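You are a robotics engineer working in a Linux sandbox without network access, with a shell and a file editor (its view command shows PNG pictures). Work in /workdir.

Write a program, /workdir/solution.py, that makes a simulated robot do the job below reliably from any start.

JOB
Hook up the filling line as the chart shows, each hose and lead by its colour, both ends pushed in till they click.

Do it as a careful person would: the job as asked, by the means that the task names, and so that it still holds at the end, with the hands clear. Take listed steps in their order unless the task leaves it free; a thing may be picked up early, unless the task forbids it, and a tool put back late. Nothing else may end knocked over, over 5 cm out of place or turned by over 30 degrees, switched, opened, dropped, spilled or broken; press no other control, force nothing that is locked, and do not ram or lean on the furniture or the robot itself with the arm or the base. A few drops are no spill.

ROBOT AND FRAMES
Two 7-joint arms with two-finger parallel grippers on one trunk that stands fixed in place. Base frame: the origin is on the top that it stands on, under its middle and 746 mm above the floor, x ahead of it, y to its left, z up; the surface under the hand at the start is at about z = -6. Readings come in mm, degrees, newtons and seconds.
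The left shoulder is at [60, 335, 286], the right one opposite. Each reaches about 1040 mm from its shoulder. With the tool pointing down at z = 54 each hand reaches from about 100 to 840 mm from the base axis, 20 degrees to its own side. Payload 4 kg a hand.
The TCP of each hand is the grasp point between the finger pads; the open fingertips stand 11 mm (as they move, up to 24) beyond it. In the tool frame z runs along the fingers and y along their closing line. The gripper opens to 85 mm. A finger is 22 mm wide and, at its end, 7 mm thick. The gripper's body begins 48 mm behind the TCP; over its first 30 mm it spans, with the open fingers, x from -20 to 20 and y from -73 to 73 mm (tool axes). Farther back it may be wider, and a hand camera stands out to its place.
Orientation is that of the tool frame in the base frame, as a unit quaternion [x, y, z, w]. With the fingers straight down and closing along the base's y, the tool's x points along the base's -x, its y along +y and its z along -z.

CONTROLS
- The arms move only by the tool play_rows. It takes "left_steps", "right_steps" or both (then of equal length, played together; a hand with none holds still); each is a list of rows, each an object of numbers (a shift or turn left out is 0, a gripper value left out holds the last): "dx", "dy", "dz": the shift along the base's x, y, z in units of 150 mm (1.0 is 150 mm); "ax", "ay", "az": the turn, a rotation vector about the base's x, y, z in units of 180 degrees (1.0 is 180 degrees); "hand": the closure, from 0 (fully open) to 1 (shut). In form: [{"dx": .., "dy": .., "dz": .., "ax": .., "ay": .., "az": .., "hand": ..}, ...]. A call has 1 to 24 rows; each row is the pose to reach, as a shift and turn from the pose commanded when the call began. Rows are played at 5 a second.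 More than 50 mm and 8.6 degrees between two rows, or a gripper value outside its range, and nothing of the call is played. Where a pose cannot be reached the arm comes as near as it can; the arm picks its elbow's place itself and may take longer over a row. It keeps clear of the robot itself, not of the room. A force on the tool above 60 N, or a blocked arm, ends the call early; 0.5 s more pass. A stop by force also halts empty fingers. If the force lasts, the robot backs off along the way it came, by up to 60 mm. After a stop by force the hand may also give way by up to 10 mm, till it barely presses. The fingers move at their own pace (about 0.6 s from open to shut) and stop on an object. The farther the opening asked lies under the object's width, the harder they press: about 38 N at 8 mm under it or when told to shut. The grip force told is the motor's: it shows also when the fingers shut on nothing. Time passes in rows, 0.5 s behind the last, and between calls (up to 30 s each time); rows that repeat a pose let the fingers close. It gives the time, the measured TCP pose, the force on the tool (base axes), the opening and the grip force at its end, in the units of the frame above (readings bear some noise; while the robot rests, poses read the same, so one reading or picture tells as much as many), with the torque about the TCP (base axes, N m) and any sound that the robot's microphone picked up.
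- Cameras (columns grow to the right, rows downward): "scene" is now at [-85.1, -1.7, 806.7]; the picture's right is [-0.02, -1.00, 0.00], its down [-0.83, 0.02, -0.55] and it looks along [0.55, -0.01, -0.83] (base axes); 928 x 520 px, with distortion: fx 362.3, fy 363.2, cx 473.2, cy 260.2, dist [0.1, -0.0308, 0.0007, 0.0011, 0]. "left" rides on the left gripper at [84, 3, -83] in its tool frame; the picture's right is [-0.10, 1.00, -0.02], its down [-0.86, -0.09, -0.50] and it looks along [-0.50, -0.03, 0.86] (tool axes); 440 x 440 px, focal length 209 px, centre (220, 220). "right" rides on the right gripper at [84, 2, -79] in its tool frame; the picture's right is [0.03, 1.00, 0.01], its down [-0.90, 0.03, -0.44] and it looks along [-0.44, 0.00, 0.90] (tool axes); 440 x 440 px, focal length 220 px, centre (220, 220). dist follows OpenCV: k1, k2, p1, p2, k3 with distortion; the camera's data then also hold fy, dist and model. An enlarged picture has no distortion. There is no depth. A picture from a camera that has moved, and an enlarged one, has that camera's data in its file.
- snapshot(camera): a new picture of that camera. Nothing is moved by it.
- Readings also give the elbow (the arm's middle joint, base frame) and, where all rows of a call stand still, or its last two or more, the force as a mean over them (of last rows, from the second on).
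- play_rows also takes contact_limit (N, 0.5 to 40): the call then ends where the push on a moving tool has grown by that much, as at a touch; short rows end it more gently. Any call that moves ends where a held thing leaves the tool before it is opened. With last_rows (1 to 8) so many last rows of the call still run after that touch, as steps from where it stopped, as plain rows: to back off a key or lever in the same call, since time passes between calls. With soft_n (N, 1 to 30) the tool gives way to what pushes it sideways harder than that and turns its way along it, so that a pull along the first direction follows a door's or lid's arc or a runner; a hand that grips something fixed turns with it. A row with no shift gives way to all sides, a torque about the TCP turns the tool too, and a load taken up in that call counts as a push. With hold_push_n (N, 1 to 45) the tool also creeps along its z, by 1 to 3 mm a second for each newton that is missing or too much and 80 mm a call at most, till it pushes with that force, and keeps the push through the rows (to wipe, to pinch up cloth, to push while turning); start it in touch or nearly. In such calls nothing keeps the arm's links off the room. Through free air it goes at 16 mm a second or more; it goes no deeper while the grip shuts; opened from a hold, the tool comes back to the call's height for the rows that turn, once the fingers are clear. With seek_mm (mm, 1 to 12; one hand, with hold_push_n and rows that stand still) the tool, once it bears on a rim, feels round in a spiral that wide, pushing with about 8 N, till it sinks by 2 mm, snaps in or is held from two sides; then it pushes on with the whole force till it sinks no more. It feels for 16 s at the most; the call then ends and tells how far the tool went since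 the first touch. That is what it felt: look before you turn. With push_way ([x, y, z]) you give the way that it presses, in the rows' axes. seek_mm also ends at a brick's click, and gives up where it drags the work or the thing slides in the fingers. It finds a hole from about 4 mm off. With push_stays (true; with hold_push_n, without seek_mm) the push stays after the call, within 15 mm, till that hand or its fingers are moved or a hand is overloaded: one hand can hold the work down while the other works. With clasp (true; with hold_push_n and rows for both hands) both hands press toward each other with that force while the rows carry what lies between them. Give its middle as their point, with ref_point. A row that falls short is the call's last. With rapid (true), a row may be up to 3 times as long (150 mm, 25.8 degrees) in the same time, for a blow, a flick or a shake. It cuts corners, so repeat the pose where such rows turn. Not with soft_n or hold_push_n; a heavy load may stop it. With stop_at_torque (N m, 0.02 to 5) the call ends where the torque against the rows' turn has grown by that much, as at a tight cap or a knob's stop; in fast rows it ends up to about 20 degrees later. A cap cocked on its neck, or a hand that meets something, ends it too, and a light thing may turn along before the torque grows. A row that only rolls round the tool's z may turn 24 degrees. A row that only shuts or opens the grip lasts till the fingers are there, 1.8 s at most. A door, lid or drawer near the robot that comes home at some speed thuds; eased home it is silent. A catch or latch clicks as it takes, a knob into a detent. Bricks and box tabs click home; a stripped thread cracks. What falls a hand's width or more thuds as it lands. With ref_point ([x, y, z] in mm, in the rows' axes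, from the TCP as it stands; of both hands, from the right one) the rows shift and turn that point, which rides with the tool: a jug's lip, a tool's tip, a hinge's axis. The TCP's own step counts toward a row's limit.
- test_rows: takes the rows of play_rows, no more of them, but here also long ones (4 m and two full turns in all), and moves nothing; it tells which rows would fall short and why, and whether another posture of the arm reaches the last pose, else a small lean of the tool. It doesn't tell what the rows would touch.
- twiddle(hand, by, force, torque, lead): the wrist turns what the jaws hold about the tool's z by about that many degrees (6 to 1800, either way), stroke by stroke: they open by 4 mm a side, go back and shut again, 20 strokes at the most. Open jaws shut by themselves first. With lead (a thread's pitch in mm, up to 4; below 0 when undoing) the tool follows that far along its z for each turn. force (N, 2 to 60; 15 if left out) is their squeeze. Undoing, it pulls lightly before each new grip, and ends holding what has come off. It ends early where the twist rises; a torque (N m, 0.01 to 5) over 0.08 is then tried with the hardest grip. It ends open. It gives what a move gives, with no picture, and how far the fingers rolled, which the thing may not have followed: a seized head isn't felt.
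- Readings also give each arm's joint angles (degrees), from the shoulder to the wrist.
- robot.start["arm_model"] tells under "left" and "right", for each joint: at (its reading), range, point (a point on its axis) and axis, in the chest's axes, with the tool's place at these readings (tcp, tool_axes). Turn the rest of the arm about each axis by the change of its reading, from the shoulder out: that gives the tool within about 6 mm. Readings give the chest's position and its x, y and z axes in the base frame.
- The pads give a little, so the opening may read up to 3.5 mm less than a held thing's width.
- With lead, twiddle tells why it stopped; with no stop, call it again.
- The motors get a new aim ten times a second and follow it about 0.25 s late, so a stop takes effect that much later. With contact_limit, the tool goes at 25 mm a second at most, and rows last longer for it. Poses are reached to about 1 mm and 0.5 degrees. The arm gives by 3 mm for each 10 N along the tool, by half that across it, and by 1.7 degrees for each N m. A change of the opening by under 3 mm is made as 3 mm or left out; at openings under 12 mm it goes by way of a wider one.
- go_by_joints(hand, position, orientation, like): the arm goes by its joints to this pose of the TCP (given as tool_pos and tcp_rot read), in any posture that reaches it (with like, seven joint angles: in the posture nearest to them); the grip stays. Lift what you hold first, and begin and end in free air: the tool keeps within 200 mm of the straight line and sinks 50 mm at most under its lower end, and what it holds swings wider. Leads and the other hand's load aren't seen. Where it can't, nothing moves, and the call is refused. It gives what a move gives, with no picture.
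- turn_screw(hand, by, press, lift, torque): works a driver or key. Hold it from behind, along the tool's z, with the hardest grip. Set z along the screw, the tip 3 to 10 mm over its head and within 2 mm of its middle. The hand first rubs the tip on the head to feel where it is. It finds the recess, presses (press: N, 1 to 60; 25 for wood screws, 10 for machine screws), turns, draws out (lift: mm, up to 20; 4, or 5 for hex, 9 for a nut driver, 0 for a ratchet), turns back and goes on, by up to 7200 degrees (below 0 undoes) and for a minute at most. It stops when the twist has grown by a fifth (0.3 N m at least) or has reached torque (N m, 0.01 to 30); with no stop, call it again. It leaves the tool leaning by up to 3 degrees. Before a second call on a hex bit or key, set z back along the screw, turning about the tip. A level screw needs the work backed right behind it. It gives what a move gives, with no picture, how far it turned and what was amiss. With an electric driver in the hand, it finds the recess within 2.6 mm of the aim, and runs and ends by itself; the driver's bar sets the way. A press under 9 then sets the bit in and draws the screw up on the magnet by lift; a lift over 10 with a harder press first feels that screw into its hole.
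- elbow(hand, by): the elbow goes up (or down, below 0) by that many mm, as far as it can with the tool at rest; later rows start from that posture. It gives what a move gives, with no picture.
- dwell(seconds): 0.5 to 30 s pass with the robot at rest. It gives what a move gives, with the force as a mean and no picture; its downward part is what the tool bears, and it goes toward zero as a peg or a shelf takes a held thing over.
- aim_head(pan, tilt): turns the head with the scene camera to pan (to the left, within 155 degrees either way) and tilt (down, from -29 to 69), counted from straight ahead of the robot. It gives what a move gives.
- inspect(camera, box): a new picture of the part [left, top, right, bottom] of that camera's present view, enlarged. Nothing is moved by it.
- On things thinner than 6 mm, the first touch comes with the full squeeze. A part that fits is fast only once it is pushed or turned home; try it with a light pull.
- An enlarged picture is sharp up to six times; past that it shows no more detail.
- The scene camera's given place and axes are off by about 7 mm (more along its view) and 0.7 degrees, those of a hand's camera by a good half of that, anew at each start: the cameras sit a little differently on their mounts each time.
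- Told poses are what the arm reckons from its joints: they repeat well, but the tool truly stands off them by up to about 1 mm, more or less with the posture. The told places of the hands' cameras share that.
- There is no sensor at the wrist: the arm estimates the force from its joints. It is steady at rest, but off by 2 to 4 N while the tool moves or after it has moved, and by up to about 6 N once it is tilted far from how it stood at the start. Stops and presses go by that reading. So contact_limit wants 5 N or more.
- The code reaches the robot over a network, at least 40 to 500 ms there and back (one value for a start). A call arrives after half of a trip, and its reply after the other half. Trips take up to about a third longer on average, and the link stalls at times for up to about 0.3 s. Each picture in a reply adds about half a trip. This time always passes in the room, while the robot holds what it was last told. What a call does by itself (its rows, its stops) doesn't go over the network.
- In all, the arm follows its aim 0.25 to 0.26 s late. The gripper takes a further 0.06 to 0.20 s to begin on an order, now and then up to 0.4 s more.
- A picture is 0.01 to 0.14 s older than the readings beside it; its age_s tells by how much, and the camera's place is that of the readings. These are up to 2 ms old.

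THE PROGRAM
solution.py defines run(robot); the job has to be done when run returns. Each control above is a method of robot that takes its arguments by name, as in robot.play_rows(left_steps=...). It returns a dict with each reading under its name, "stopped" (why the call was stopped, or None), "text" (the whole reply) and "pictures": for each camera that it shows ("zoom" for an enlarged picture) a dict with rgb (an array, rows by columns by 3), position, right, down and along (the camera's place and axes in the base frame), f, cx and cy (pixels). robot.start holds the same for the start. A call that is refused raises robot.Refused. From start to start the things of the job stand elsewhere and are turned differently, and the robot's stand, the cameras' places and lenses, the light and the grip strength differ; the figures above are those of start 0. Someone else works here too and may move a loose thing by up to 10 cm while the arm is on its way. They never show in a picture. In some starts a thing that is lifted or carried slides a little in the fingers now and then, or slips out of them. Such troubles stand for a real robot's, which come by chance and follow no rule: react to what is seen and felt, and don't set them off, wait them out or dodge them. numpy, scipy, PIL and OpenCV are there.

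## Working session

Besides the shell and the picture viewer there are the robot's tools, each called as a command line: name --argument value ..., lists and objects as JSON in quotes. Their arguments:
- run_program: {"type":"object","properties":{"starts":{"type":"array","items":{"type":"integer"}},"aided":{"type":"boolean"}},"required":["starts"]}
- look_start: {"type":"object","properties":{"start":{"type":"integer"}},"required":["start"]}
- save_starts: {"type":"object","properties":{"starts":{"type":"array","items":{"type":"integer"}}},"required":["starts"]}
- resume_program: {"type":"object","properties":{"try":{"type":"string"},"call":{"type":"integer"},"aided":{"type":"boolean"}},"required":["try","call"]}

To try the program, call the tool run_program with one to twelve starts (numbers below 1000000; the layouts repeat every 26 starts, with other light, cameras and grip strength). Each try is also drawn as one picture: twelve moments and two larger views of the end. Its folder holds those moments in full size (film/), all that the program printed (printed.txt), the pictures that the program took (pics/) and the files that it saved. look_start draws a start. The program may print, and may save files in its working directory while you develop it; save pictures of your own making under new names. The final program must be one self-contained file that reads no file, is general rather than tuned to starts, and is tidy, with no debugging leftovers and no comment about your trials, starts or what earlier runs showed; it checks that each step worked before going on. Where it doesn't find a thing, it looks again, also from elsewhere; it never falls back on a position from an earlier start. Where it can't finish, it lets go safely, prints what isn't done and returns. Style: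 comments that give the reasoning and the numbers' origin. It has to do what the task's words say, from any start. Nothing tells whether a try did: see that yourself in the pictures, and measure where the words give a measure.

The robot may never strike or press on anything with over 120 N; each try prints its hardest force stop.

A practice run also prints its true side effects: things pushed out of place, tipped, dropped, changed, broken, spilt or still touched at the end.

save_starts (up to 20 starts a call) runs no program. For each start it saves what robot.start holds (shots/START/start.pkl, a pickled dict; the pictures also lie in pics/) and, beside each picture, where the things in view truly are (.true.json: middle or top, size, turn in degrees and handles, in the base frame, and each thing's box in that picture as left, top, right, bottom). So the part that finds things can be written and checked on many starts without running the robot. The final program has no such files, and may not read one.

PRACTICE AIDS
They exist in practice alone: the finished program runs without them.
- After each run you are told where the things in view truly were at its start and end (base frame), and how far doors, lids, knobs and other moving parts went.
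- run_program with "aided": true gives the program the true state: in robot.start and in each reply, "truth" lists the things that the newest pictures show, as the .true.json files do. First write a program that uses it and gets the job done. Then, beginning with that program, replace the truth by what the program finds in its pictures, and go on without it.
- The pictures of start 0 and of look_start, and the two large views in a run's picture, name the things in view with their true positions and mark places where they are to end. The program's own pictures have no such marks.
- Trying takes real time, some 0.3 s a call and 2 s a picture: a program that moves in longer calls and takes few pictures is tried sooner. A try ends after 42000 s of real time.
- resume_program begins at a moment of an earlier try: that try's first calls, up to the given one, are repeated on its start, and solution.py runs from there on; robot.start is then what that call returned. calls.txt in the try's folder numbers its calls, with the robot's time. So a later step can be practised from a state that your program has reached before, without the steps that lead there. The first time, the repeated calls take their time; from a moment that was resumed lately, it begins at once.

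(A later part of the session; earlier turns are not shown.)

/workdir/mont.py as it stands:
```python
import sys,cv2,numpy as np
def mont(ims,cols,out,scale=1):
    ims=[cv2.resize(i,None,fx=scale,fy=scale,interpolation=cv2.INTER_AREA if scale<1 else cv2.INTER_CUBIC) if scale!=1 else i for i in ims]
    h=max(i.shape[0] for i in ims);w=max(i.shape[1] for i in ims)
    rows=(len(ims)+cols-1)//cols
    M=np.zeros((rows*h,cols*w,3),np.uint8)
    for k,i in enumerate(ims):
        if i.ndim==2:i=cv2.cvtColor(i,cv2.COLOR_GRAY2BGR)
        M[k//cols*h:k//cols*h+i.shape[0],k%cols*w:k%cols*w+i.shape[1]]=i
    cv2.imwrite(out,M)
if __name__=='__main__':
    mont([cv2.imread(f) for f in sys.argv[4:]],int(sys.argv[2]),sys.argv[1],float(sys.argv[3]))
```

```bash
cd /workdir && cat src/k_job.py devrec.py dev.py t10.py build.sh
```

```text
# -------------------------------------------------------------------------------------- the job

class Job:
    def __init__(self, robot):
        self.rig = Rig(robot)
        self.arms = list(self.rig.arms.values())
        self.survey = Survey(self.rig)
        self.wiring = None
        self.head_error = np.zeros(3)
        self.loose = []  # the newest sightings of loose plugs
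        self.last_seen = {}  # colour: where its other end was
        self.failures = []  # (colour, place) of each attempt that came to nothing
        self.pops = 0

    # --- getting to know the place

    def park(self, but=None):
        for arm in self.arms:
            if arm is not but:
                arm.park()

    def look_at(self, target, distance, headings=range(0, 360, 45), leans=(-15, 5, 25, 45)):
        """Bring the hand that gets there most easily to see the target, from as steep as it can."""
        best = None
        for arm, heading, (rank, lean) in itertools.product(self.arms, headings, enumerate(leans)):
            tool = viewing_pose(arm, target, self.rig.line.heading + heading, lean, distance)
            sight = np.linspace(tool.out(arm.mount.pos), target, 12)[:-2]
            if self.rig.room_distance(sight).min() > 0 and all(
                    to_segment(sight, a, b).min() > r for a, b, r in MAST + arm.capsules()[:2] + arm.other.capsules()[:2]):
                plan = arm.plan([tool], arm.gap)
                if plan and (best is None or plan[0] + 2 * rank < best[0]):
                    best = (plan[0] + 2 * rank, arm, tool)
        if best is None:
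            return None
        self.park(but=best[1])
        best[1].rise()
        return best[1] if best[1].go(best[2]) else None

    def find_devices(self):
        rig = self.rig
        rig.line = find_line(rig.head)
        for arm in self.arms:
            arm.set_gap(TRAVEL_GAP)
        self.park()
        for pan in (0.0, -35.0, 35.0, -70.0, 70.0):
            rig.call("aim_head", pan=pan, tilt=55.0)
            by_head = rig.line = find_line(rig.look("scene"))
            if by_head is not None:
                break
        else:
            raise Trouble("the row of devices is not in sight")
        for arm in self.arms:
            self.survey.measure(arm)
            arm.park()
        # The hands have now placed the row exactly; that tells how far the head's camera is off.
        middle = SOCKET_PLACES.mean(0)
        true, ray = rig.line.out(middle) - rig.head.pose.pos, by_head.out(middle) - rig.head.pose.pos
        self.head_error = true - ray * true[2] / ray[2]
        save_survey(rig)  #dev

    def find_wiring(self):
        rig = self.rig
        corners = chart_grid(rig.line)[[0, 0, -1, -1], [0, -1, 0, -1]]
        self.wiring = read_chart(rig.look("scene", corners), rig.line)
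        for distance in (330, 400, 280):
            if self.wiring is None:
                arm = self.look_at(rig.line.out([140, -290, 290]), distance, (0, -25, 25), (55, 40))
                self.wiring = arm and read_chart(rig.look(arm.name, corners), rig.line)
        if self.wiring is None:
            raise Trouble("the chart can't be read")

    # --- choosing the next plug

    def open_sockets(self, colour):
        return [k for k in self.wiring[colour] if k not in self.rig.plugged]

    def take_in(self, bench):
        """Put what a new map shows in place of older sightings there."""
        wanted = [colour for colour in COLOURS if self.open_sockets(colour)]
        new = [seen for colour in wanted for seen in bench.plugs(colour)]
        around = lattice(np.eye(3)[:2], (-50, -15, 20), (-20, 20))
        self.loose = new + [old for old in self.loose if old.colour in wanted and not bench.shows(old.pose.out(around))
                            and all(seen.colour != old.colour or length(seen.pose.pos - old.pose.pos) > 40 for seen in new)]
        return new

    def overview(self):
        self.park()
        views = [self.rig.look("scene", self.rig.line.out(lattice(np.eye(3)[:2], (0, -420), ends)), 10)
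                 for ends in ((250, -330), (-300, -880))]
        for view in views:
            view.pose = view.pose.shifted(self.head_error)
        bench = BenchMap(self.rig, views, slack=4)
        self.take_in(bench)
        save_map(bench, self.loose)  #dev
        return bench

    def search(self, colour):
        """Look with the hands for a plug that the head doesn't see, first where its cord led."""
        line = self.rig.line
        places = list(line.out(lattice(np.eye(3)[:2], (-80, -290), np.linspace(100, -820, 5))))
        if colour in self.last_seen:
            places = [self.last_seen[colour]] + sorted(places, key=lambda place: length(place - self.last_seen[colour]))
        anchor = self.anchor(colour)
        for place in places:
            arm = (anchor is None or length(place - anchor) < SHAPES[colour].reach + 100) and self.look_at(place, 280)
            if arm:
                bench = BenchMap(self.rig, [self.rig.look(arm.name)])
                if any(seen.colour == colour and self.tried(seen) < 3 for seen in self.take_in(bench)):
                    return bench
        self.failures += [(colour, np.zeros(3))] * 3
        raise Trouble(f"a {colour} plug is not to be found")

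    def tried(self, seen):
        return sum(colour == seen.colour and length(place - seen.pose.pos) < 25 for colour, place in self.failures)

    def anchor(self, colour):
        """Where the cord leaves its plug that is in a socket; None while both ends are loose."""
        fast = [k for k in self.wiring[colour] if k in self.rig.plugged]
        return self.survey.socket(fast[0]).out([-TAIL, 0, 0]) if fast else None

    def destination(self, seen):
        """A plug's socket, and the turn toward it that leaves the cord in a plain bow, without a
        loop: clockwise for its left end, the other way for its right end."""
        line, anchor = self.rig.line, self.anchor(seen.colour)
        root = seen.path[-1] if anchor is None else anchor - 25 * line.ahead
        chord = (bearing(seen.pose.pos - root) - line.heading) % 360
        k = self.open_sockets(seen.colour)[0 if chord < 180 else -1]
        heading = chord + wrap(seen.pose.heading - line.heading - chord)
        return k, (0 if k == self.wiring[seen.colour][0] else 360) - heading

    def under_bow(self, colour, point):
        """Whether that cord, once hooked up, hangs over or round this point."""
        x, y, _ = self.rig.line.into(point)
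        left, right = (SOCKETS[k].y for k in self.wiring[colour])
        return x > -160 and right - 30 < y < left + 30

    def next_colour(self):
        """Finish a cord that is begun. Else take one that lies on top, that will hang over no loose
        plug and that is near the devices, for it is then drawn across no other."""
        wanted = [colour for colour in COLOURS if self.open_sockets(colour)]

        def cost(colour):
            own = [seen for seen in self.loose if seen.colour == colour and seen.score > 0.6]
            return (-10 * (self.anchor(colour) is not None) + 2.5 * sum(c == colour for c, _ in self.failures)
                    + 4 * any(seen.under & set(wanted) for seen in own)
                    + sum(self.under_bow(colour, seen.pose.pos) for seen in self.loose if seen.colour != colour)
                    - np.mean([self.rig.line.into(seen.path)[:, 0].mean() for seen in own] or [-500]) / 100)

        return min(wanted, key=cost)

    def hookup_move(self, bench, seen, arms):
        openings = free_openings(bench, seen.colour, seen.pose, SHAPES[seen.colour].body)
        return plan_hookup(self.rig, arms, seen.colour, seen.pose, openings, *self.destination(seen), self.anchor(seen.colour))

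    def other_end(self, seen):
        """Where the cord's other plug will lie once this one is in its socket."""
        shape, socket = SHAPES[seen.colour], self.survey.socket(self.destination(seen)[0])
        onward = unit(seen.path[-1] - seen.path[max(len(seen.path) - 8, 0)])
        place = seen.path[-1] + onward * (shape.reach + TAIL - 5 * len(seen.path))
        root = socket.out([-70, 0, -SOCKET_HEIGHT])
        if length(place - root) < shape.reach:
            return Pose.aimed(place, bearing(onward))
        return Pose.aimed(root + unit(place - root) * shape.reach, bearing(place - root))

    def next_plug(self):
        bench = self.overview()
        colour = self.next_colour()
        if not any(seen.colour == colour and self.tried(seen) < 3 for seen in self.loose):
            bench = self.search(colour)
        ranked = []
        for seen in self.loose:
            if seen.colour == colour:
                move = self.hookup_move(bench, seen, self.arms)
                cost = (20 if move is None else move.cost) + 30 * ramp(seen.score, 0.75, 0.45) + 10 * self.tried(seen)
                if self.anchor(colour) is None:
                    cost += 2 * awkwardness(bench, colour, self.other_end(seen))
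                ranked.append((cost, seen, move))
        print("NEXT", colour, [(round(c), self.rig.line.into(s.pose.pos)[:2].round().tolist(), m and m.arm.name) for c, s, m in ranked], "call", len(REC.log) - 1)  #dev
        return min(ranked, key=lambda entry: entry[0])[1:]

    # --- handling a plug

    def go_over(self, move):
        arm, tool = move.arm, raised(move.handle @ move.grip, LOOK)
        self.park(but=arm)
        if abs(arm.joints - move.posture).max() > 6:
            arm.travel(move.posture, tool)

    def examine(self, seen, move):
        """Look at a plug from close by. Gives a map of its surroundings and a new, exact sighting."""
        for _ in range(3):
            if move is not None:
                self.go_over(move)
            arm = move.arm if move is not None else self.look_at(seen.pose.pos, 230)
            if arm is None:
                break
            bench = BenchMap(self.rig, [self.rig.look(arm.name)])
            near = [new for new in self.take_in(bench) if new.colour == seen.colour and length(new.pose.pos - seen.pose.pos) < 140]
            save_map(bench, near)  #dev
            if not near:
                break
            before, seen = seen, min(near, key=lambda new: length(new.pose.pos - seen.pose.pos) - 100 * new.score)
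            plug = measure_lying(arm, seen.colour, seen.pose) if length(seen.pose.pos - before.pose.pos) < 50 else None
            if plug is not None:
                return bench, seen._replace(pose=plug)
            move = None
        raise Trouble(f"the {seen.colour} plug is not where it was seen")

    def take(self, move, colour):
        """Take a plug, after a last look, or a cord. Gives the handle's pose in the tool's frame."""
        arm, handle = move.arm, move.handle
        self.go_over(move)
        if not arm.glide(raised(handle @ move.grip, 80), gap=move.opening) or not arm.glide(raised(handle @ move.grip, HOVER), limit=8):
            raise Trouble(f"the hand met something over the {colour} cord")
        if move.radius == SHAPES[colour].body:
            plug = measure_lying(arm, colour, self.plug)
            if plug is None:
                raise Trouble(f"the {colour} plug has moved")
            handle = plug @ self.plug.inverse() @ handle
        grasp = handle @ move.grip
        arm.glide(raised(grasp, 18), grasp, limit=6)
        if arm.pose.pos[2] > grasp.pos[2] + 2.5:
            raise Trouble(f"a finger came down on something beside the {colour} cord")
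        held = arm.pose.inverse() @ handle
        arm.set_gap(0)
        print("  took", arm.name, "gap", arm.gap, "grip", arm._read("grip_force"), "off", handle.into(arm.pose.pos) - handle.into(grasp.pos))  #dev
        # The closing fingers centre the plug and set it straight between them.
        ahead = unit(held.ahead * (1, 0, 1))
        return Pose(held.pos * (1, 0, 1), np.array([ahead, (0, 1, 0), np.cross(ahead, (0, 1, 0))]).T)

    def tow(self, bench, seen):
        move = plan_tow(self.rig, bench, seen, self.destination(seen)[1], self.anchor(seen.colour), self.tried(seen) > 2)
        if move is None:
            raise Trouble(f"no hand can get at the {seen.colour} plug")
        print("  TOW", move.arm.name, "r", move.radius, describe(move, self.rig))  #dev
        self.take(move, seen.colour)
        move.arm.glide(*(pose @ move.grip for pose in move.way), limit=10)

    def hook_up(self, seen, move):
        arm, colour, k = move.arm, seen.colour, self.destination(seen)[0]
        socket = self.survey.socket(k)
        print("  HOOK", arm.name, SOCKETS[k].label, "swing", round(self.destination(seen)[1]), describe(move, self.rig))  #dev
        held = self.take(move, colour)
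        if abs(arm.gap - 2 * move.radius) > 1.8:
            raise Trouble(f"the fingers did not close on the {colour} plug alone")
        if self.anchor(colour) is None:
            self.last_seen[colour] = self.other_end(seen).pos
        self.loose = [other for other in self.loose if other.colour != colour]
        # A plug that is home holds about 30 N, so a cord that catches stops the arm well before.
        if not arm.glide(*(pose @ move.grip for pose in move.way[:-1]), limit=12):
            raise Trouble(f"the {colour} cord caught, or its plug slipped out, on the way")
        clicked = insert(arm, colour, k, socket, held)
        self.rig.plugged[k] = False
        arm.set_gap(2 * move.radius + 10)
        firm = clicked or press_home(arm, colour, socket, socket.inverse() @ move.way[-1] @ move.grip)
        self.judge(arm, colour, k, firm)

    def judge(self, arm, colour, k, firm):
        """Note what a hand sees in a socket: nothing, a plug that stands out, or one that is home."""
        standout = measure_standout(arm, colour, self.survey.socket(k))
        if standout is not None:
            self.rig.plugged[k] = firm and standout < FLUSH
        elif find_socket(self.rig.look(arm.name, self.survey.socket(k).pos, 20), self.rig.line,
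                         self.survey.socket(k).pos, SOCKETS[k].hole, 3) is not None:
            self.rig.plugged.pop(k, None)
        else:
            self.rig.plugged[k] = firm
        print("  JUDGE", SOCKETS[k].label, self.rig.plugged.get(k))  #dev

    def colour_of(self, k):
        return next(colour for colour in COLOURS if k in self.wiring[colour])

    def push_again(self, k):
        """Go back to a plug that sits in its socket but isn't home."""
        colour, socket = self.colour_of(k), self.survey.socket(k)
        radius = SHAPES[colour].body
        del self.rig.plugged[k]  # so that it is no obstacle to the hand
        try:
            neck = socket @ Pose([-BODY, 0, 0])
            move = cheapest_move(self.arms, [
                (lean / 5 + abs(roll) / 7, neck, radius, Pose.aimed([0, 0, 0], 0, 0, roll) @ grip_frame(radius, lean, 0, 0), 2 * radius + 10, [socket])
                for lean in (10, 20) for roll in (0, -15, 15, -30, 30)])
            if move is None:
                raise Trouble(f"no hand reaches {SOCKETS[k].label}")
            self.go_over(move)
            if not move.arm.glide(raised(neck @ move.grip, HOVER), neck @ move.grip, gap=move.opening, limit=8):
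                raise Trouble(f"the hand met something at {SOCKETS[k].label}")
            firm = press_home(move.arm, colour, socket, move.grip)
        finally:
            self.rig.plugged[k] = False
        self.judge(move.arm, colour, k, firm)

    def check_sockets(self):
        for k, home in sorted(self.rig.plugged.items()):
            arm = self.look_at(self.survey.socket(k).out([-15, 0, 0]), 200, (0, -45, 45, -90, 90), (0, 15, 30))
            if arm is not None:
                self.judge(arm, self.colour_of(k), k, home)

    def clear_hands(self):
        """Lay down whatever a hand still holds, let go and lift the hands off the work."""
        line = self.rig.line
        for arm in self.arms:
            if 2 < arm.gap < 19:
                tips = line.into(arm.pose.out([0, 0, fingertip(arm.gap)]))
                if tips[2] > 25:
                    arm.glide(arm.aim.shifted(min(-120 - tips[0], 0) * line.ahead), limit=10)
                if tips[2] > 8:
                    arm.glide(arm.aim.shifted((5 - tips[2]) * UP), limit=6)
            if arm.gap < 19:
                arm.set_gap(24)
            arm.rise()

    def work_on_next_plug(self):
        seen, move = self.next_plug()
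        self.failures.append((seen.colour, seen.pose.pos))  # struck out again once it has worked
        bench, seen = self.examine(seen, move)
        self.plug = seen.pose
        move = self.hookup_move(bench, seen, self.arms) if self.tried(seen) < 3 else None
        if move is None:
            self.tow(bench, seen)
        else:
            self.hook_up(seen, move)
            self.failures = [failure for failure in self.failures if failure[0] != seen.colour]

    def unfinished(self):
        return [k for k in range(len(SOCKETS)) if not self.rig.plugged.get(k)]

    def work(self):
        self.find_devices()
        self.find_wiring()
        pushes = [0] * len(SOCKETS)
        for _ in range(40):  # twelve plugs, and room for mishaps
            half_in = [k for k, home in self.rig.plugged.items() if not home and pushes[k] < 2]
            try:
                if self.rig.heard.count("pop") > self.pops:  # a plug has come out somewhere
                    self.pops = self.rig.heard.count("pop")
                    self.check_sockets()
                elif half_in:
                    pushes[half_in[0]] += 1
                    self.push_again(half_in[0])
                elif len(self.rig.plugged) < len(SOCKETS):
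                    self.work_on_next_plug()
                else:
                    before = dict(self.rig.plugged)
                    self.check_sockets()
                    if self.rig.plugged == before:
                        return
            except (Trouble, self.rig.robot.Refused) as trouble:
                print(f"Trying again, since {trouble}.")
            self.clear_hands()


def run(robot):
    job = Job(robot)
    for step in (job.work, job.clear_hands, job.park):
        try:
            step()
        except (Trouble, robot.Refused) as trouble:
            print(f"Stopped, since {trouble}.")
    final_picture(job)  #dev
    missing = [SOCKETS[k].label for k in job.unfinished()]
    print(f"Not done: {', '.join(missing)}." if missing else "All twelve ends are home as the chart shows.")


# ---- dev recorder
import pickle as _pk, time as _time
class _Rec:
    def __init__(s,r):
        s._r=r;s.start=r.start;s.Refused=r.Refused;s.log=[];s._add('start',{},r.start);s.wall={}
    def _add(s,n,a,rep):
        d={k:v for k,v in rep.items() if k not in('pictures','text')}
        d['pictures']={c:{k:v for k,v in p.items() if k!='rgb'} for c,p in rep.get('pictures',{}).items()}
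        s.log.append((n,a,d))
    def __getattr__(s,n):
        def f(**a):
            t=_time.time();rep=getattr(s._r,n)(**a);s._add(n,a,rep)
            w=s.wall.setdefault(n,[0,0]);w[0]+=1;w[1]=round(w[1]+_time.time()-t,1)
            return rep
        return f
_inner=run
def run(robot):
    global REC
    REC=_Rec(robot);t=_time.time();np.set_printoptions(precision=2,suppress=True,linewidth=170)
    try:_inner(REC)
    finally:
        _pk.dump(REC.log,open('log.pkl','wb'));print('wall',round(_time.time()-t),REC.wall)
PUSHES=[]
def P(p): return f"{p.pos.round(1)} h{p.heading:.1f} r{p.rise:.1f}"
def save_survey(rig):
    _pk.dump(dict(line=(rig.line.pos,rig.line.heading),mounts={a.name:(a.mount_error.pos,a.mount_error.rot) for a in rig.arms.values()}),open('survey.pkl','wb'))
def save_map(m,found):
    im=np.clip(m.ratio*120,0,255).astype(np.uint8)[...,::-1].copy();im[~m.shown]//=2
    Q=lambda p:tuple(np.round(((m.line.into(p)[:2]-(m.FAR,m.RIGHT))/m.CELL)[::-1]).astype(int).tolist())
    for s in found: cv2.arrowedLine(im,Q(s.pose.out([-29,0,0])),Q(s.pose.out([25,0,0])),(255,0,255),1,tipLength=0.2);cv2.circle(im,Q(s.path[-1]),2,(255,255,0),-1)
    cv2.imwrite('map%03d.jpg'%(len(REC.log)-1),im[::-1,::-1])
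def describe(move,rig):
    z=move.grip.rot[:,2];e=rig.line.inverse()@move.way[-1]@move.grip;h=rig.line.inverse()@move.handle
    return "at %s h%.0f lean %.0f roll %.0f endroll %.0f open %.0f cost %.1f to %s"%(h.pos.round(),h.heading,np.degrees(np.arcsin(z[0])),np.degrees(np.arcsin(move.grip.rot[2,1])),np.degrees(np.arcsin(e.rot[2,1])),move.opening,move.cost,rig.line.into(move.way[-4 if len(move.way)>4 else -1].pos)[:2].round())
def final_picture(job):
    _pk.dump(PUSHES,open('pushes.pkl','wb'))
    cv2.imwrite('final.png',job.rig.look('scene',job.rig.line.out([(20,60,60),(20,-720,60),(-200,60,0),(-200,-720,0)])).rgb[:,:,::-1])
_print=print
_LOG=open('log.txt','w')
def print(*a):
    t=' '.join(map(str,a));_LOG.write(t+'\n');_LOG.flush()
    if not t.startswith((' ','NEXT')): _print(t)
import glob,pickle,json,sys,time
for f in sorted(glob.glob('/workdir/src/*.py')): exec(compile(open(f).read(),f,'exec'))
from mont import mont
def start(s): return pickle.load(open(f'/workdir/shots/{s}/start.pkl','rb'))
np.set_printoptions(precision=2,suppress=True,linewidth=170)
import os
def pic(path):
    j=json.load(open(path[:-4]+'.json'));j=dict(j);j['rgb']=cv2.imread(path)[:,:,::-1].copy();return j
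def pics(run,kind=''): return sorted(glob.glob(f'/workdir/runs/{run}/pics/*{kind}.png'))
def survey(run):
    d=pickle.load(open(f'/workdir/runs/{run}/survey.pkl','rb'));d['L']=Pose.aimed(*d['line']);return d
def bgr(x): return np.clip(x,0,255).astype(np.uint8)[...,::-1].copy()
class Fake:
    "replays a run's state at the call that made a given picture"
    class Refused(Exception): pass
def replay(run):
    log=pickle.load(open(f'/workdir/runs/{run}/log.pkl','rb'));files=[p for p in pics(run) if not os.path.basename(p).startswith('000')]
    f=Fake();f.start=dict(log[0][2]);f.start['pictures']={c:pic(f'/workdir/runs/{run}/pics/000_{c}.png') for c in ('left','right','scene')}
    rig=Rig(f);out=[];rd=dict(f.start);k=0
    if os.path.exists(f'/workdir/runs/{run}/survey.pkl'):
        d=survey(run);rig.line=d['L']
        for n,a in rig.arms.items(): a.mount_error=Pose(*d['mounts'][n])
    for i,(n,a,rep) in enumerate(log[1:]):
        rd=dict(rd);rd.update(rep)
        for c in rep['pictures']:
            if k<len(files): out.append((i+1,a.get('camera',c),files[k],rd));k+=1
    def view(j):
        i,cam,fn,rd=out[j];rig.readings=rd;v=View(pic(fn));arm=rig.arms.get(cam)
        if arm is not None: v.pose=v.told@arm.mount_error
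        rig._mask_robot(v,arm);return v
    return rig,out,view
def truth(s):
    j=json.load(open(glob.glob(f'/workdir/shots/{s%26}/**/*scene.true.json',recursive=True)[0]))
    return [t for t in (j if isinstance(j,list) else j['things']) if 'plug' in t['name'] or 'coupler' in t['name']]
DRAW={'red':(0,0,255),'yellow':(0,255,255),'blue':(255,120,0),'green':(0,255,0),'white':(255,0,255),'black':(255,255,0)}
def drawmap(m,found):
    im=bgr(m.ratio*120);im[~m.shown]//=2
    P=lambda p:tuple(np.round(((m.line.into(p)[:2]-(m.FAR,m.RIGHT))/m.CELL)[::-1]).astype(int).tolist())
    for s in found:
        cv2.arrowedLine(im,P(s.pose.out([-29,0,0])),P(s.pose.out([25,0,0])),(255,0,255),1,tipLength=0.2)
        for p in s.path[::2]: cv2.circle(im,P(p),1,DRAW[s.colour],-1)
    return im[::-1,::-1].copy()
def P(p): return f"{p.pos.round(1)} h{p.heading:.1f} r{p.rise:.1f}"
exec(open('/workdir/devrec.py').read().split('def describe')[1].split('def final_picture')[0].join(['def describe','']))
from dev import *
for r in sorted(glob.glob('runs/01[34]_*')):
    r=os.path.basename(r);rig,out,view=replay(r);L=rig.line
    L0=find_line(view(0));mid=np.array([0,-350,40.]);e=rig.head.pose.pos
    a=L0.out(mid);b=L.out(mid);a=e+(a-e)*(b[2]-e[2])/(a[2]-e[2]);sh=b-a
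    vs=[view(2),view(3)]
    for v in vs: v.pose=v.pose.shifted(sh)
    m=BenchMap(rig,vs,4);J=Job.__new__(Job);J.rig=rig;J.arms=list(rig.arms.values());J.survey=Survey(rig);J.wiring={'red':[0,1],'yellow':[2,3],'blue':[4,8],'green':[5,9],'white':[6,10],'black':[7,11]};J.loose=[];J.take_in(m)
    txt=[];t=time.time()
    for s in J.loose:
        if s.score<.6: continue
        mv=J.hookup_move(m,s,J.arms)
        if mv: txt.append(f"{s.colour[:3]}{mv.arm.name[0].upper()}{mv.cost:.0f}")
        else:
            tw=plan_tow(rig,m,s,J.destination(s)[1],None,False)
            txt.append(f"[{s.colour[:3]}{J.destination(s)[0]} {L.into(s.pose.pos)[:2].round()} {len(free_openings(m,s.colour,s.pose,8))} tow{tw and tw.radius}]")
    print(r[9:],round(time.time()-t),' '.join(txt),flush=True)
#!/bin/bash
# build.sh [final]: dev build has the recorder and the lines marked #dev
cd /workdir
if [ "$1" = final ]; then cat src/*.py | grep -v '  #dev$' > solution.py; else cat src/*.py $1 devrec.py > solution.py; fi
python3 -m py_compile solution.py && wc -l solution.py
```

run_program --starts '[24]'

```text
start 24: the program ran to its end; ended at 1407 s after 904 calls; force stops 0; side effects: none; picture: runs/017_start24/film.png
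truly, at the start (base frame, mm): red hose middle [416.0, 100.0, -3.0]; red coupler middle [446.0, 216.0, 0.0], turned 164.0 degrees; red coupler middle [390.0, -17.0, 0.0], turned 166.0 degrees; yellow hose middle [308.0, 76.0, -3.0]; yellow coupler middle [308.0, 191.0, 0.0], turned 179.0 degrees; yellow coupler middle [322.0, -38.0, 0.0], turned -169.0 degrees; blue hose middle [225.0, 66.0, -4.0]; blue coupler middle [233.0, 245.0, 0.0], turned -12.0 degrees; blue coupler middle [258.0, -109.0, 0.0], turned -163.0 degrees; green hose middle [208.0, -293.0, -4.0]; green coupler middle [207.0, -113.0, 0.0], turned -177.0 degrees; white lead middle [395.0, -379.0, -4.0]; white plug middle [311.0, -219.0, -1.0], turned 51.0 degrees; white plug middle [455.0, -554.0, -1.0], turned -137.0 degrees; black lead middle [388.0, -349.0, -5.0]; black plug middle [463.0, -153.0, -1.0], turned -27.0 degrees
truly, at the end (base frame, mm): red hose middle [391.0, 118.0, 16.0]; red coupler middle [492.0, 167.0, 38.0], turned 132.0 degrees; red coupler middle [329.0, 22.0, 1.0], turned 169.0 degrees; yellow hose middle [430.0, -11.0, 32.0]; yellow coupler middle [494.0, 17.0, 38.0], turned -54.0 degrees; yellow coupler middle [495.0, -53.0, 38.0], turned -92.0 degrees; blue hose middle [343.0, -256.0, 9.0]; blue coupler middle [231.0, -124.0, 0.0], turned 24.0 degrees; blue coupler middle [498.0, -308.0, 38.0], turned 93.0 degrees; green hose middle [414.0, -245.0, 30.0]; green coupler middle [496.0, -143.0, 38.0], turned -87.0 degrees; green coupler middle [498.0, -353.0, 38.0], turned 85.0 degrees; white lead middle [412.0, -313.0, 16.0]; white plug middle [497.0, -193.0, 38.0], turned -88.0 degrees; white plug middle [500.0, -423.0, 38.0], turned -91.0 degrees; black lead middle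 [409.0, -366.0, 16.0]
Trying again, since no hand can get at the red plug.
Trying again, since no hand can get at the red plug.
Trying again, since no hand can get at the red plug.
Trying again, since a red plug is not to be found.
Trying again, since no hand can get at the blue plug.
Trying again, since no hand can get at the blue plug.
Trying again, since a blue plug is not to be found.
The left arm tries another way: it found no way there; nothing moved
The left arm tries another way: it found no way there; nothing moved
Trying again, since a red plug is not to be found.
Trying again, since a blue plug is not to be found.
Trying again, since a red plug is not to be found.
Trying again, since a blue plug is not to be found.
Trying again, since a red plug is not to be found.
Trying again, since a blue plug is not to be found.
Trying again, since a red plug is not to be found.
Trying again, since a blue plug is not to be found.
Trying again, since a red plug is not to be found.
Trying again, since a blue plug is not to be found.
Trying again, since a red plug is not to be found.
Trying again, since a blue plug is not to be found.
Trying again, since a red plug is not to be found.
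Trying again, since a blue plug is not to be found.
Trying again, since a red plug is not to be found.
Trying again, since a blue plug is not to be found.
Trying again, since a red plug is not to be found.
Trying again, since a blue plug is not to be found.
Trying again, since a red plug is not to be found.
Trying again, since a blue plug is not to be found.
Trying again, since a red plug is not to be found.
Not done: FILTER IN, PUMP A.
wall 1347 {'play_rows': [263, 501.9], 'go_by_joints': [342, 510.6], 'aim_head': [1, 1.1], 'snapshot': [157, 73.1], 'inspect': [139, 109.7]}
```

```bash
cd /workdir && head -150 runs/017_start24/log.txt | cut -c1-220
```

```text
NEXT red [(23, [-119.0, -195.0], 'right'), (9, [-52.0, 60.0], 'left')] call 37
  lying red [448.2 225.7   2.4] h75.3 r-0.8 1.6 1.0
  HOOK left URN OUT swing -75 at [-55.  60.   8.] h75 lean 10 roll 0 endroll 0 open 28 cost 2.4 to [-120.   -0.]
  lying red [448.1 225.7   1.7] h75.3 r-0.4 0.9 1.0
  took left gap 16.4 grip 42.1 off [ 0.21 -0.04 -0.21]
  held [-0.1  0.2  0.1] h0.3 r0.3 0.99
  hole [ 0.   -0.19 -0.14]
  push -14.7:0,0,0 -11.5:1,-2,0 -11.0:6,-1,-1 -10.3:11,-2,-2 -9.6:14,-3,-3 -9.6:19,-2,-4 -6.1:18,-1,-2 -5.2:20,-0,-0 -4.9:26,-0,-2 -1.4:24,-1,-1 snap
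  standout [-0.  -0.   0.4] h0.2 r0.6 1.0
  JUDGE URN OUT True
NEXT red [(20, [-179.0, -156.0], None)] call 71
  lying red [324.8   9.9   2. ] h-109.0 r-2.7 1.2 1.0
Trying again, since no hand can get at the red plug.
NEXT red [(30, [-179.0, -156.0], None)] call 79
  lying red [324.9   9.8   1.5] h-108.9 r-2.9 0.7 1.0
Trying again, since no hand can get at the red plug.
NEXT red [(40, [-179.0, -156.0], None)] call 87
  lying red [324.9   9.5   1.5] h-108.9 r-3.2 0.8 1.0
Trying again, since no hand can get at the red plug.
Trying again, since a red plug is not to be found.
NEXT white [(3, [-52.0, -736.0], 'right'), (14, [-207.0, -377.0], 'left')] call 110
  lying white [ 460.9 -559.7    3.2] h-46.5 r-4.8 3.5 0.84
  HOOK right SWITCH START swing 48 at [ -49. -728.    7.] h-48 lean 10 roll 0 endroll 0 open 26 cost 2.0 to [-120. -590.]
  lying white [ 461.1 -559.4    1.6] h-46.6 r-2.8 1.8 0.86
  took right gap 14.0 grip 41.6 off [0.24 0.4  0.05]
  held [-1.1 -0.1 -0.1] h-0.3 r-0.3 0.87
  hole [0.   0.1  0.31]
  push -16.5:0,0,0 -13.7:-0,-1,-1 -13.5:6,-1,-3 -13.4:11,-2,-5 -6.3:3,-0,-0 -5.2:8,1,-2 -2.4:7,-1,1 -0.7:10,-0,-1 snap
  standout [ 0.9 -0.2  0.3] h-0.6 r0.6 0.77
  JUDGE SWITCH START True
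NEXT white [(4, [-196.0, -317.0], 'left')] call 137
  lying white [ 313.9 -155.     4.1] h74.1 r-6.1 4.4 0.9
  HOOK left PUMP START swing -73 at [-193. -320.   11.] h73 lean 10 roll 0 endroll 0 open 26 cost 2.1 to [-120. -360.]
  lying white [ 313.8 -154.5    2. ] h74.0 r-3.9 2.3 0.87
  took left gap 14.3 grip 42.3 off [-0.12  0.56  0.36]
  held [-0.5  0.4 -0.5] h0.0 r-0.6 0.61
  hole [-0.   -0.02  0.07]
  push -17.1:0,0,0 -13.8:-1,-1,-0 -13.7:5,-3,-1 -12.1:2,-2,0 -9.8:7,-3,-0 -6.6:6,-2,-1 -5.9:10,-4,-3 -5.5:14,-4,-2 -4.6:17,-5,-2 -0.9:13,-2,0 snap
  standout [-0.4  0.1  0.5] h-0.7 r1.3 0.88
  JUDGE PUMP START True
NEXT black [(23, [-195.0, -731.0], 'right'), (8, [-40.0, -310.0], 'left')] call 172
  lying black [ 468.5 -141.    -0.7] h64.0 r1.5 -0.5 0.86
  HOOK left PUMP POWER swing -63 at [ -39. -308.    7.] h63 lean 10 roll -8 endroll -0 open 20 cost 7.1 to [-120. -405.]
  lying black [ 468.3 -141.4   -0.5] h63.7 r-0.1 -0.3 0.89
  took left gap 14.0 grip 41.8 off [ 0.21 -0.39  0.26]
  held [ 0.3 -0.   0.4] h-0.3 r0.3 0.97
  hole [ 0.   -0.09  0.24]
  push -11.7:0,0,0 -9.1:-0,0,-0 -7.3:3,1,-2 -5.7:4,-2,-1 -4.6:7,-3,-4 -2.9:9,-1,-2 -0.4:9,-1,-1 snap
  standout [ 0.1 -0.1  0.3] h-0.2 r0.7 0.94
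  JUDGE PUMP POWER True
NEXT black [(5, [-184.0, -743.0], 'right')] call 203
  lying black [ 333.1 -572.3   -0.2] h-76.3 r0.8 0.1 0.83
  HOOK right BATTERY POWER swing 77 at [-179. -737.    7.] h-77 lean 10 roll 0 endroll 0 open 26 cost 2.9 to [-120. -665.]
  lying black [ 333.1 -572.7   -0.6] h-76.2 r1.2 -0.4 0.9
  took right gap 14.3 grip 42.0 off [-0.02  0.29 -0.01]
  held [-0.7  0.1 -0. ] h0.1 r-0.1 0.92
  hole [-0.   -0.04  0.23]
  push -11.2:0,0,0 -8.8:1,1,0 -8.0:6,1,-0 -7.8:13,0,-3 -7.7:19,-1,-2 -4.4:18,-2,-2 -2.6:19,-2,-1 0.2:22,-1,-1 snap
  standout [-0.   0.   0.3] h-0.3 r0.5 0.92
  JUDGE BATTERY POWER True
NEXT yellow [(9, [-195.0, 38.0], 'left'), (14, [-183.0, -217.0], 'left')] call 235
  lying yellow [307.5 201.    3.1] h89.6 r-1.0 2.3 0.99
  HOOK left FILTER OUT swing -89 at [-196.   37.    8.] h89 lean 10 roll 0 endroll 0 open 28 cost 2.7 to [-120. -150.]
  lying yellow [307.4 200.7   1.8] h89.6 r-0.5 1.0 0.99
  took left gap 16.4 grip 41.9 off [0.15 0.64 0.19]
  held [ 0.5  0.4 -0. ] h0.2 r0.0 0.99
  hole [-0.    0.06 -0.1 ]
  push -14.5:0,0,0 -11.4:2,-1,-1 -10.6:5,-1,-1 -10.2:9,-2,-4 -9.2:13,-3,-3 -9.2:15,-1,-1 -6.2:17,-2,-2 -5.8:20,-2,-2 -4.4:24,-2,-2 -2.5:24,-1,-2 -0.5:28,-2,-2 snap
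  standout [0.1 0.  0.4] h0.0 r0.7 1.0
  JUDGE FILTER OUT True
NEXT yellow [(5, [-224.0, -242.0], 'right')] call 273
  lying yellow [285.1 -75.7   3.1] h-138.9 r-6.4 2.3 0.98
  HOOK right PUMP IN swing 140 at [-221. -240.   10.] h-140 lean 10 roll 0 endroll 0 open 28 cost 4.0 to [-120. -220.]
  lying yellow [285.1 -75.8   2.2] h-138.9 r-6.3 1.5 0.98
  took right gap 16.1 grip 41.4 off [ 0.03 -0.1  -0.38]
  held [-0.2  0.  -0.6] h-0.2 r0.2 0.98
  hole [0.   0.55 0.15]
  push -15.1:0,0,0 -13.5:4,-2,-1 -13.3:8,-1,-2 -13.4:12,-1,-4 -13.3:17,0,-4 -13.4:19,1,-0 -13.0:23,2,-2 -12.9:28,2,-2 -13.0:30,1,-2 -12.9:31,-1,-2 -12.9:31,-3,-1 -12.9:33,-4,-2 -12.9:32,-5,-0 
  standout [-13.9   0.7  -0. ] h0.2 r0.2 0.99
  held [-0.2  0.   0.3] h0.3 r1.2 0.98
  hole [-0.    0.39  0.17]
  push -14.7:0,0,0 -12.0:2,-1,-1 -10.8:5,-0,-1 -10.4:10,-1,-3 -6.9:8,-1,-0 -6.4:12,-1,-2 -5.4:17,1,-3 -4.9:20,1,-3 -1.2:17,-1,-0 snap
  standout [0.8 0.5 0.7] h0.0 r1.7 1.0
  JUDGE PUMP IN True
NEXT blue [(8, [-267.0, 94.0], 'right'), (6, [-248.0, -285.0], 'left')] call 329
  lying blue [ 261.6 -119.1    2.7] h-73.3 r-0.5 1.9 0.99
  HOOK left NOZZLES A swing 74 at [-245. -284.    8.] h-74 lean 10 roll 0 endroll -15 open 28 cost 4.4 to [-120. -475.]
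  lying blue [ 261.  -118.7    2. ] h-73.3 r-0.2 1.2 1.0
  took left gap 16.4 grip 42.0 off [-0.14 -0.83 -0.29]
  held [0.1 0.1 0. ] h-0.2 r0.1 0.99
  hole [-0.   -0.12  0.47]
  push -14.6:0,0,0 -10.8:-0,-1,1 -10.3:1,-2,1 -10.1:5,-5,-2 -9.7:7,-4,-2 -9.5:10,-5,-2 -6.4:10,-2,-2 -6.0:14,-5,-2 -5.7:15,-3,-0 -5.4:18,-4,-1 -4.5:20,-5,-0 -4.1:23,-4,-0 -4.0:26,-5,-1 -4.0:29,-5,-1 -3.9:32,-5,-2 0.1:29,
  standout [0.4 0.2 0.4] h0.2 r0.6 1.0
  JUDGE NOZZLES A True
NEXT blue [(20, [-289.0, -263.0], None)] call 372
  lying blue [220.7 -98.3   1.3] h125.3 r-0.5 0.5 1.0
  TOW left r 3.5 at [-262. -301.    4.] h128 lean 0 roll 0 endroll 0 open 22 cost 2.9 to [-233. -353.]
  took left gap 5.2 grip 42.0 off [-0.19  0.08 -0.07]
NEXT blue [(30, [-286.0, -278.0], None)] call 392
  lying blue [ 222.3 -113.5    2. ] h116.2 r-0.3 1.2 0.96
Trying again, since no hand can get at the blue plug.
NEXT blue [(40, [-286.0, -278.0], None)] call 400
  lying blue [ 222.5 -113.7    1.6] h116.2 r-0.2 0.8 0.98
Trying again, since no hand can get at the blue plug.
Trying again, since a blue plug is not to be found.
NEXT green [(23, [-301.0, -266.0], None), (30, [-336.0, -641.0], 'left')] call 427
  lying green [ 205.6 -101.1    2.2] h92.9 r1.1 1.4 1.0
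  TOW right r 3.5 at [-301. -342.    4.] h-99 lean 20 roll 0 endroll 0 open 22 cost 5.2 to [-331. -394.]
  took right gap 5.2 grip 41.7 off [ 0.29 -0.13 -0.39]
NEXT green [(4, [-323.0, -317.0], 'left'), (30, [-336.0, -641.0], 'left')] call 443
  lying green [ 186.6 -154.9    2. ] h84.5 r-0.4 1.2 1.0
  HOOK left PUMP B swing -84 at [-321. -318.    8.] h84 lean 10 roll 0 endroll 0 open 28 cost 2.6 to [-120. -310.]
  lying green [ 186.6 -155.4    1.5] h84.5 r-0.2 0.7 0.99
  took left gap 16.4 grip 42.1 off [ 0.23 -0.22  0.2 ]
  held [-0.2  0.5 -0.3] h0.0 r0.1 0.99
  hole [-0.    0.15 -0.31]
  push -14.6:0,0,0 -12.2:-0,0,0 -11.2:3,-2,-2 -10.7:7,-4,-2 -10.0:10,-4,-3 -6.6:9,-1,-2 -6.1:14,-3,-3 -5.7:15,-2,-1 -4.9:18,-4,-2 -2.7:19,-2,-1 -0.7:19,-3,-1 snap
  standout [0.4 0.1 0.4] h-0.3 r0.9 0.99
  JUDGE PUMP B True
NEXT green [(9, [-317.0, -497.0], 'left')] call 478
The left arm tries another way: it found no way there; nothing moved
The left arm tries another way: it found no way there; nothing moved
  lying green [ 196.6 -332.1    1.7] h-130.9 r-0.1 1.0 0.98
  HOOK left NOZZLES B swing 132 at [-313. -496.    8.] h-132 lean 10 roll 0 endroll -15 open 28 cost 5.7 to [-120. -520.]
  lying green [ 196.9 -331.8    1.5] h-130.9 r-0.1 0.7 1.0
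  took left gap 16.1 grip 41.7 off [-0.2  -0.03 -0.4 ]
  held [-0.9 -0.  -0.4] h-0.4 r0.0 1.0
  hole [-0.   -0.29  0.14]
  push -14.3:0,0,0 -11.7:0,-0,-0 -11.1:4,-2,-1 -10.9:7,-4,-3 -9.9:9,-4,-2 -9.5:11,-3,-2 -6.2:10,-4,-3 -6.0:14,-4,-2 -5.9:15,-4,-1 -5.5:18,-4,-2 -4.0:20,-4,-1 -1.6:19,-2,-0 snap
  standout [0.4 0.  0.4] h0.3 r0.8 0.99
  JUDGE NOZZLES B True
Trying again, since a red plug is not to be found.
Trying again, since a blue plug is not to be found.
Trying again, since a red plug is not to be found.
Trying again, since a blue plug is not to be found.
Trying again, since a red plug is not to be found.
Trying again, since a blue plug is not to be found.
Trying again, since a red plug is not to be found.
Trying again, since a blue plug is not to be found.
Trying again, since a red plug is not to be found.
Trying again, since a blue plug is not to be found.
Trying again, since a red plug is not to be found.
Trying again, since a blue plug is not to be found.
Trying again, since a red plug is not to be found.
Trying again, since a blue plug is not to be found.
Trying again, since a red plug is not to be found.
Trying again, since a blue plug is not to be found.
Trying again, since a red plug is not to be found.
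Trying again, since a blue plug is not to be found.
Trying again, since a red plug is not to be found.
```

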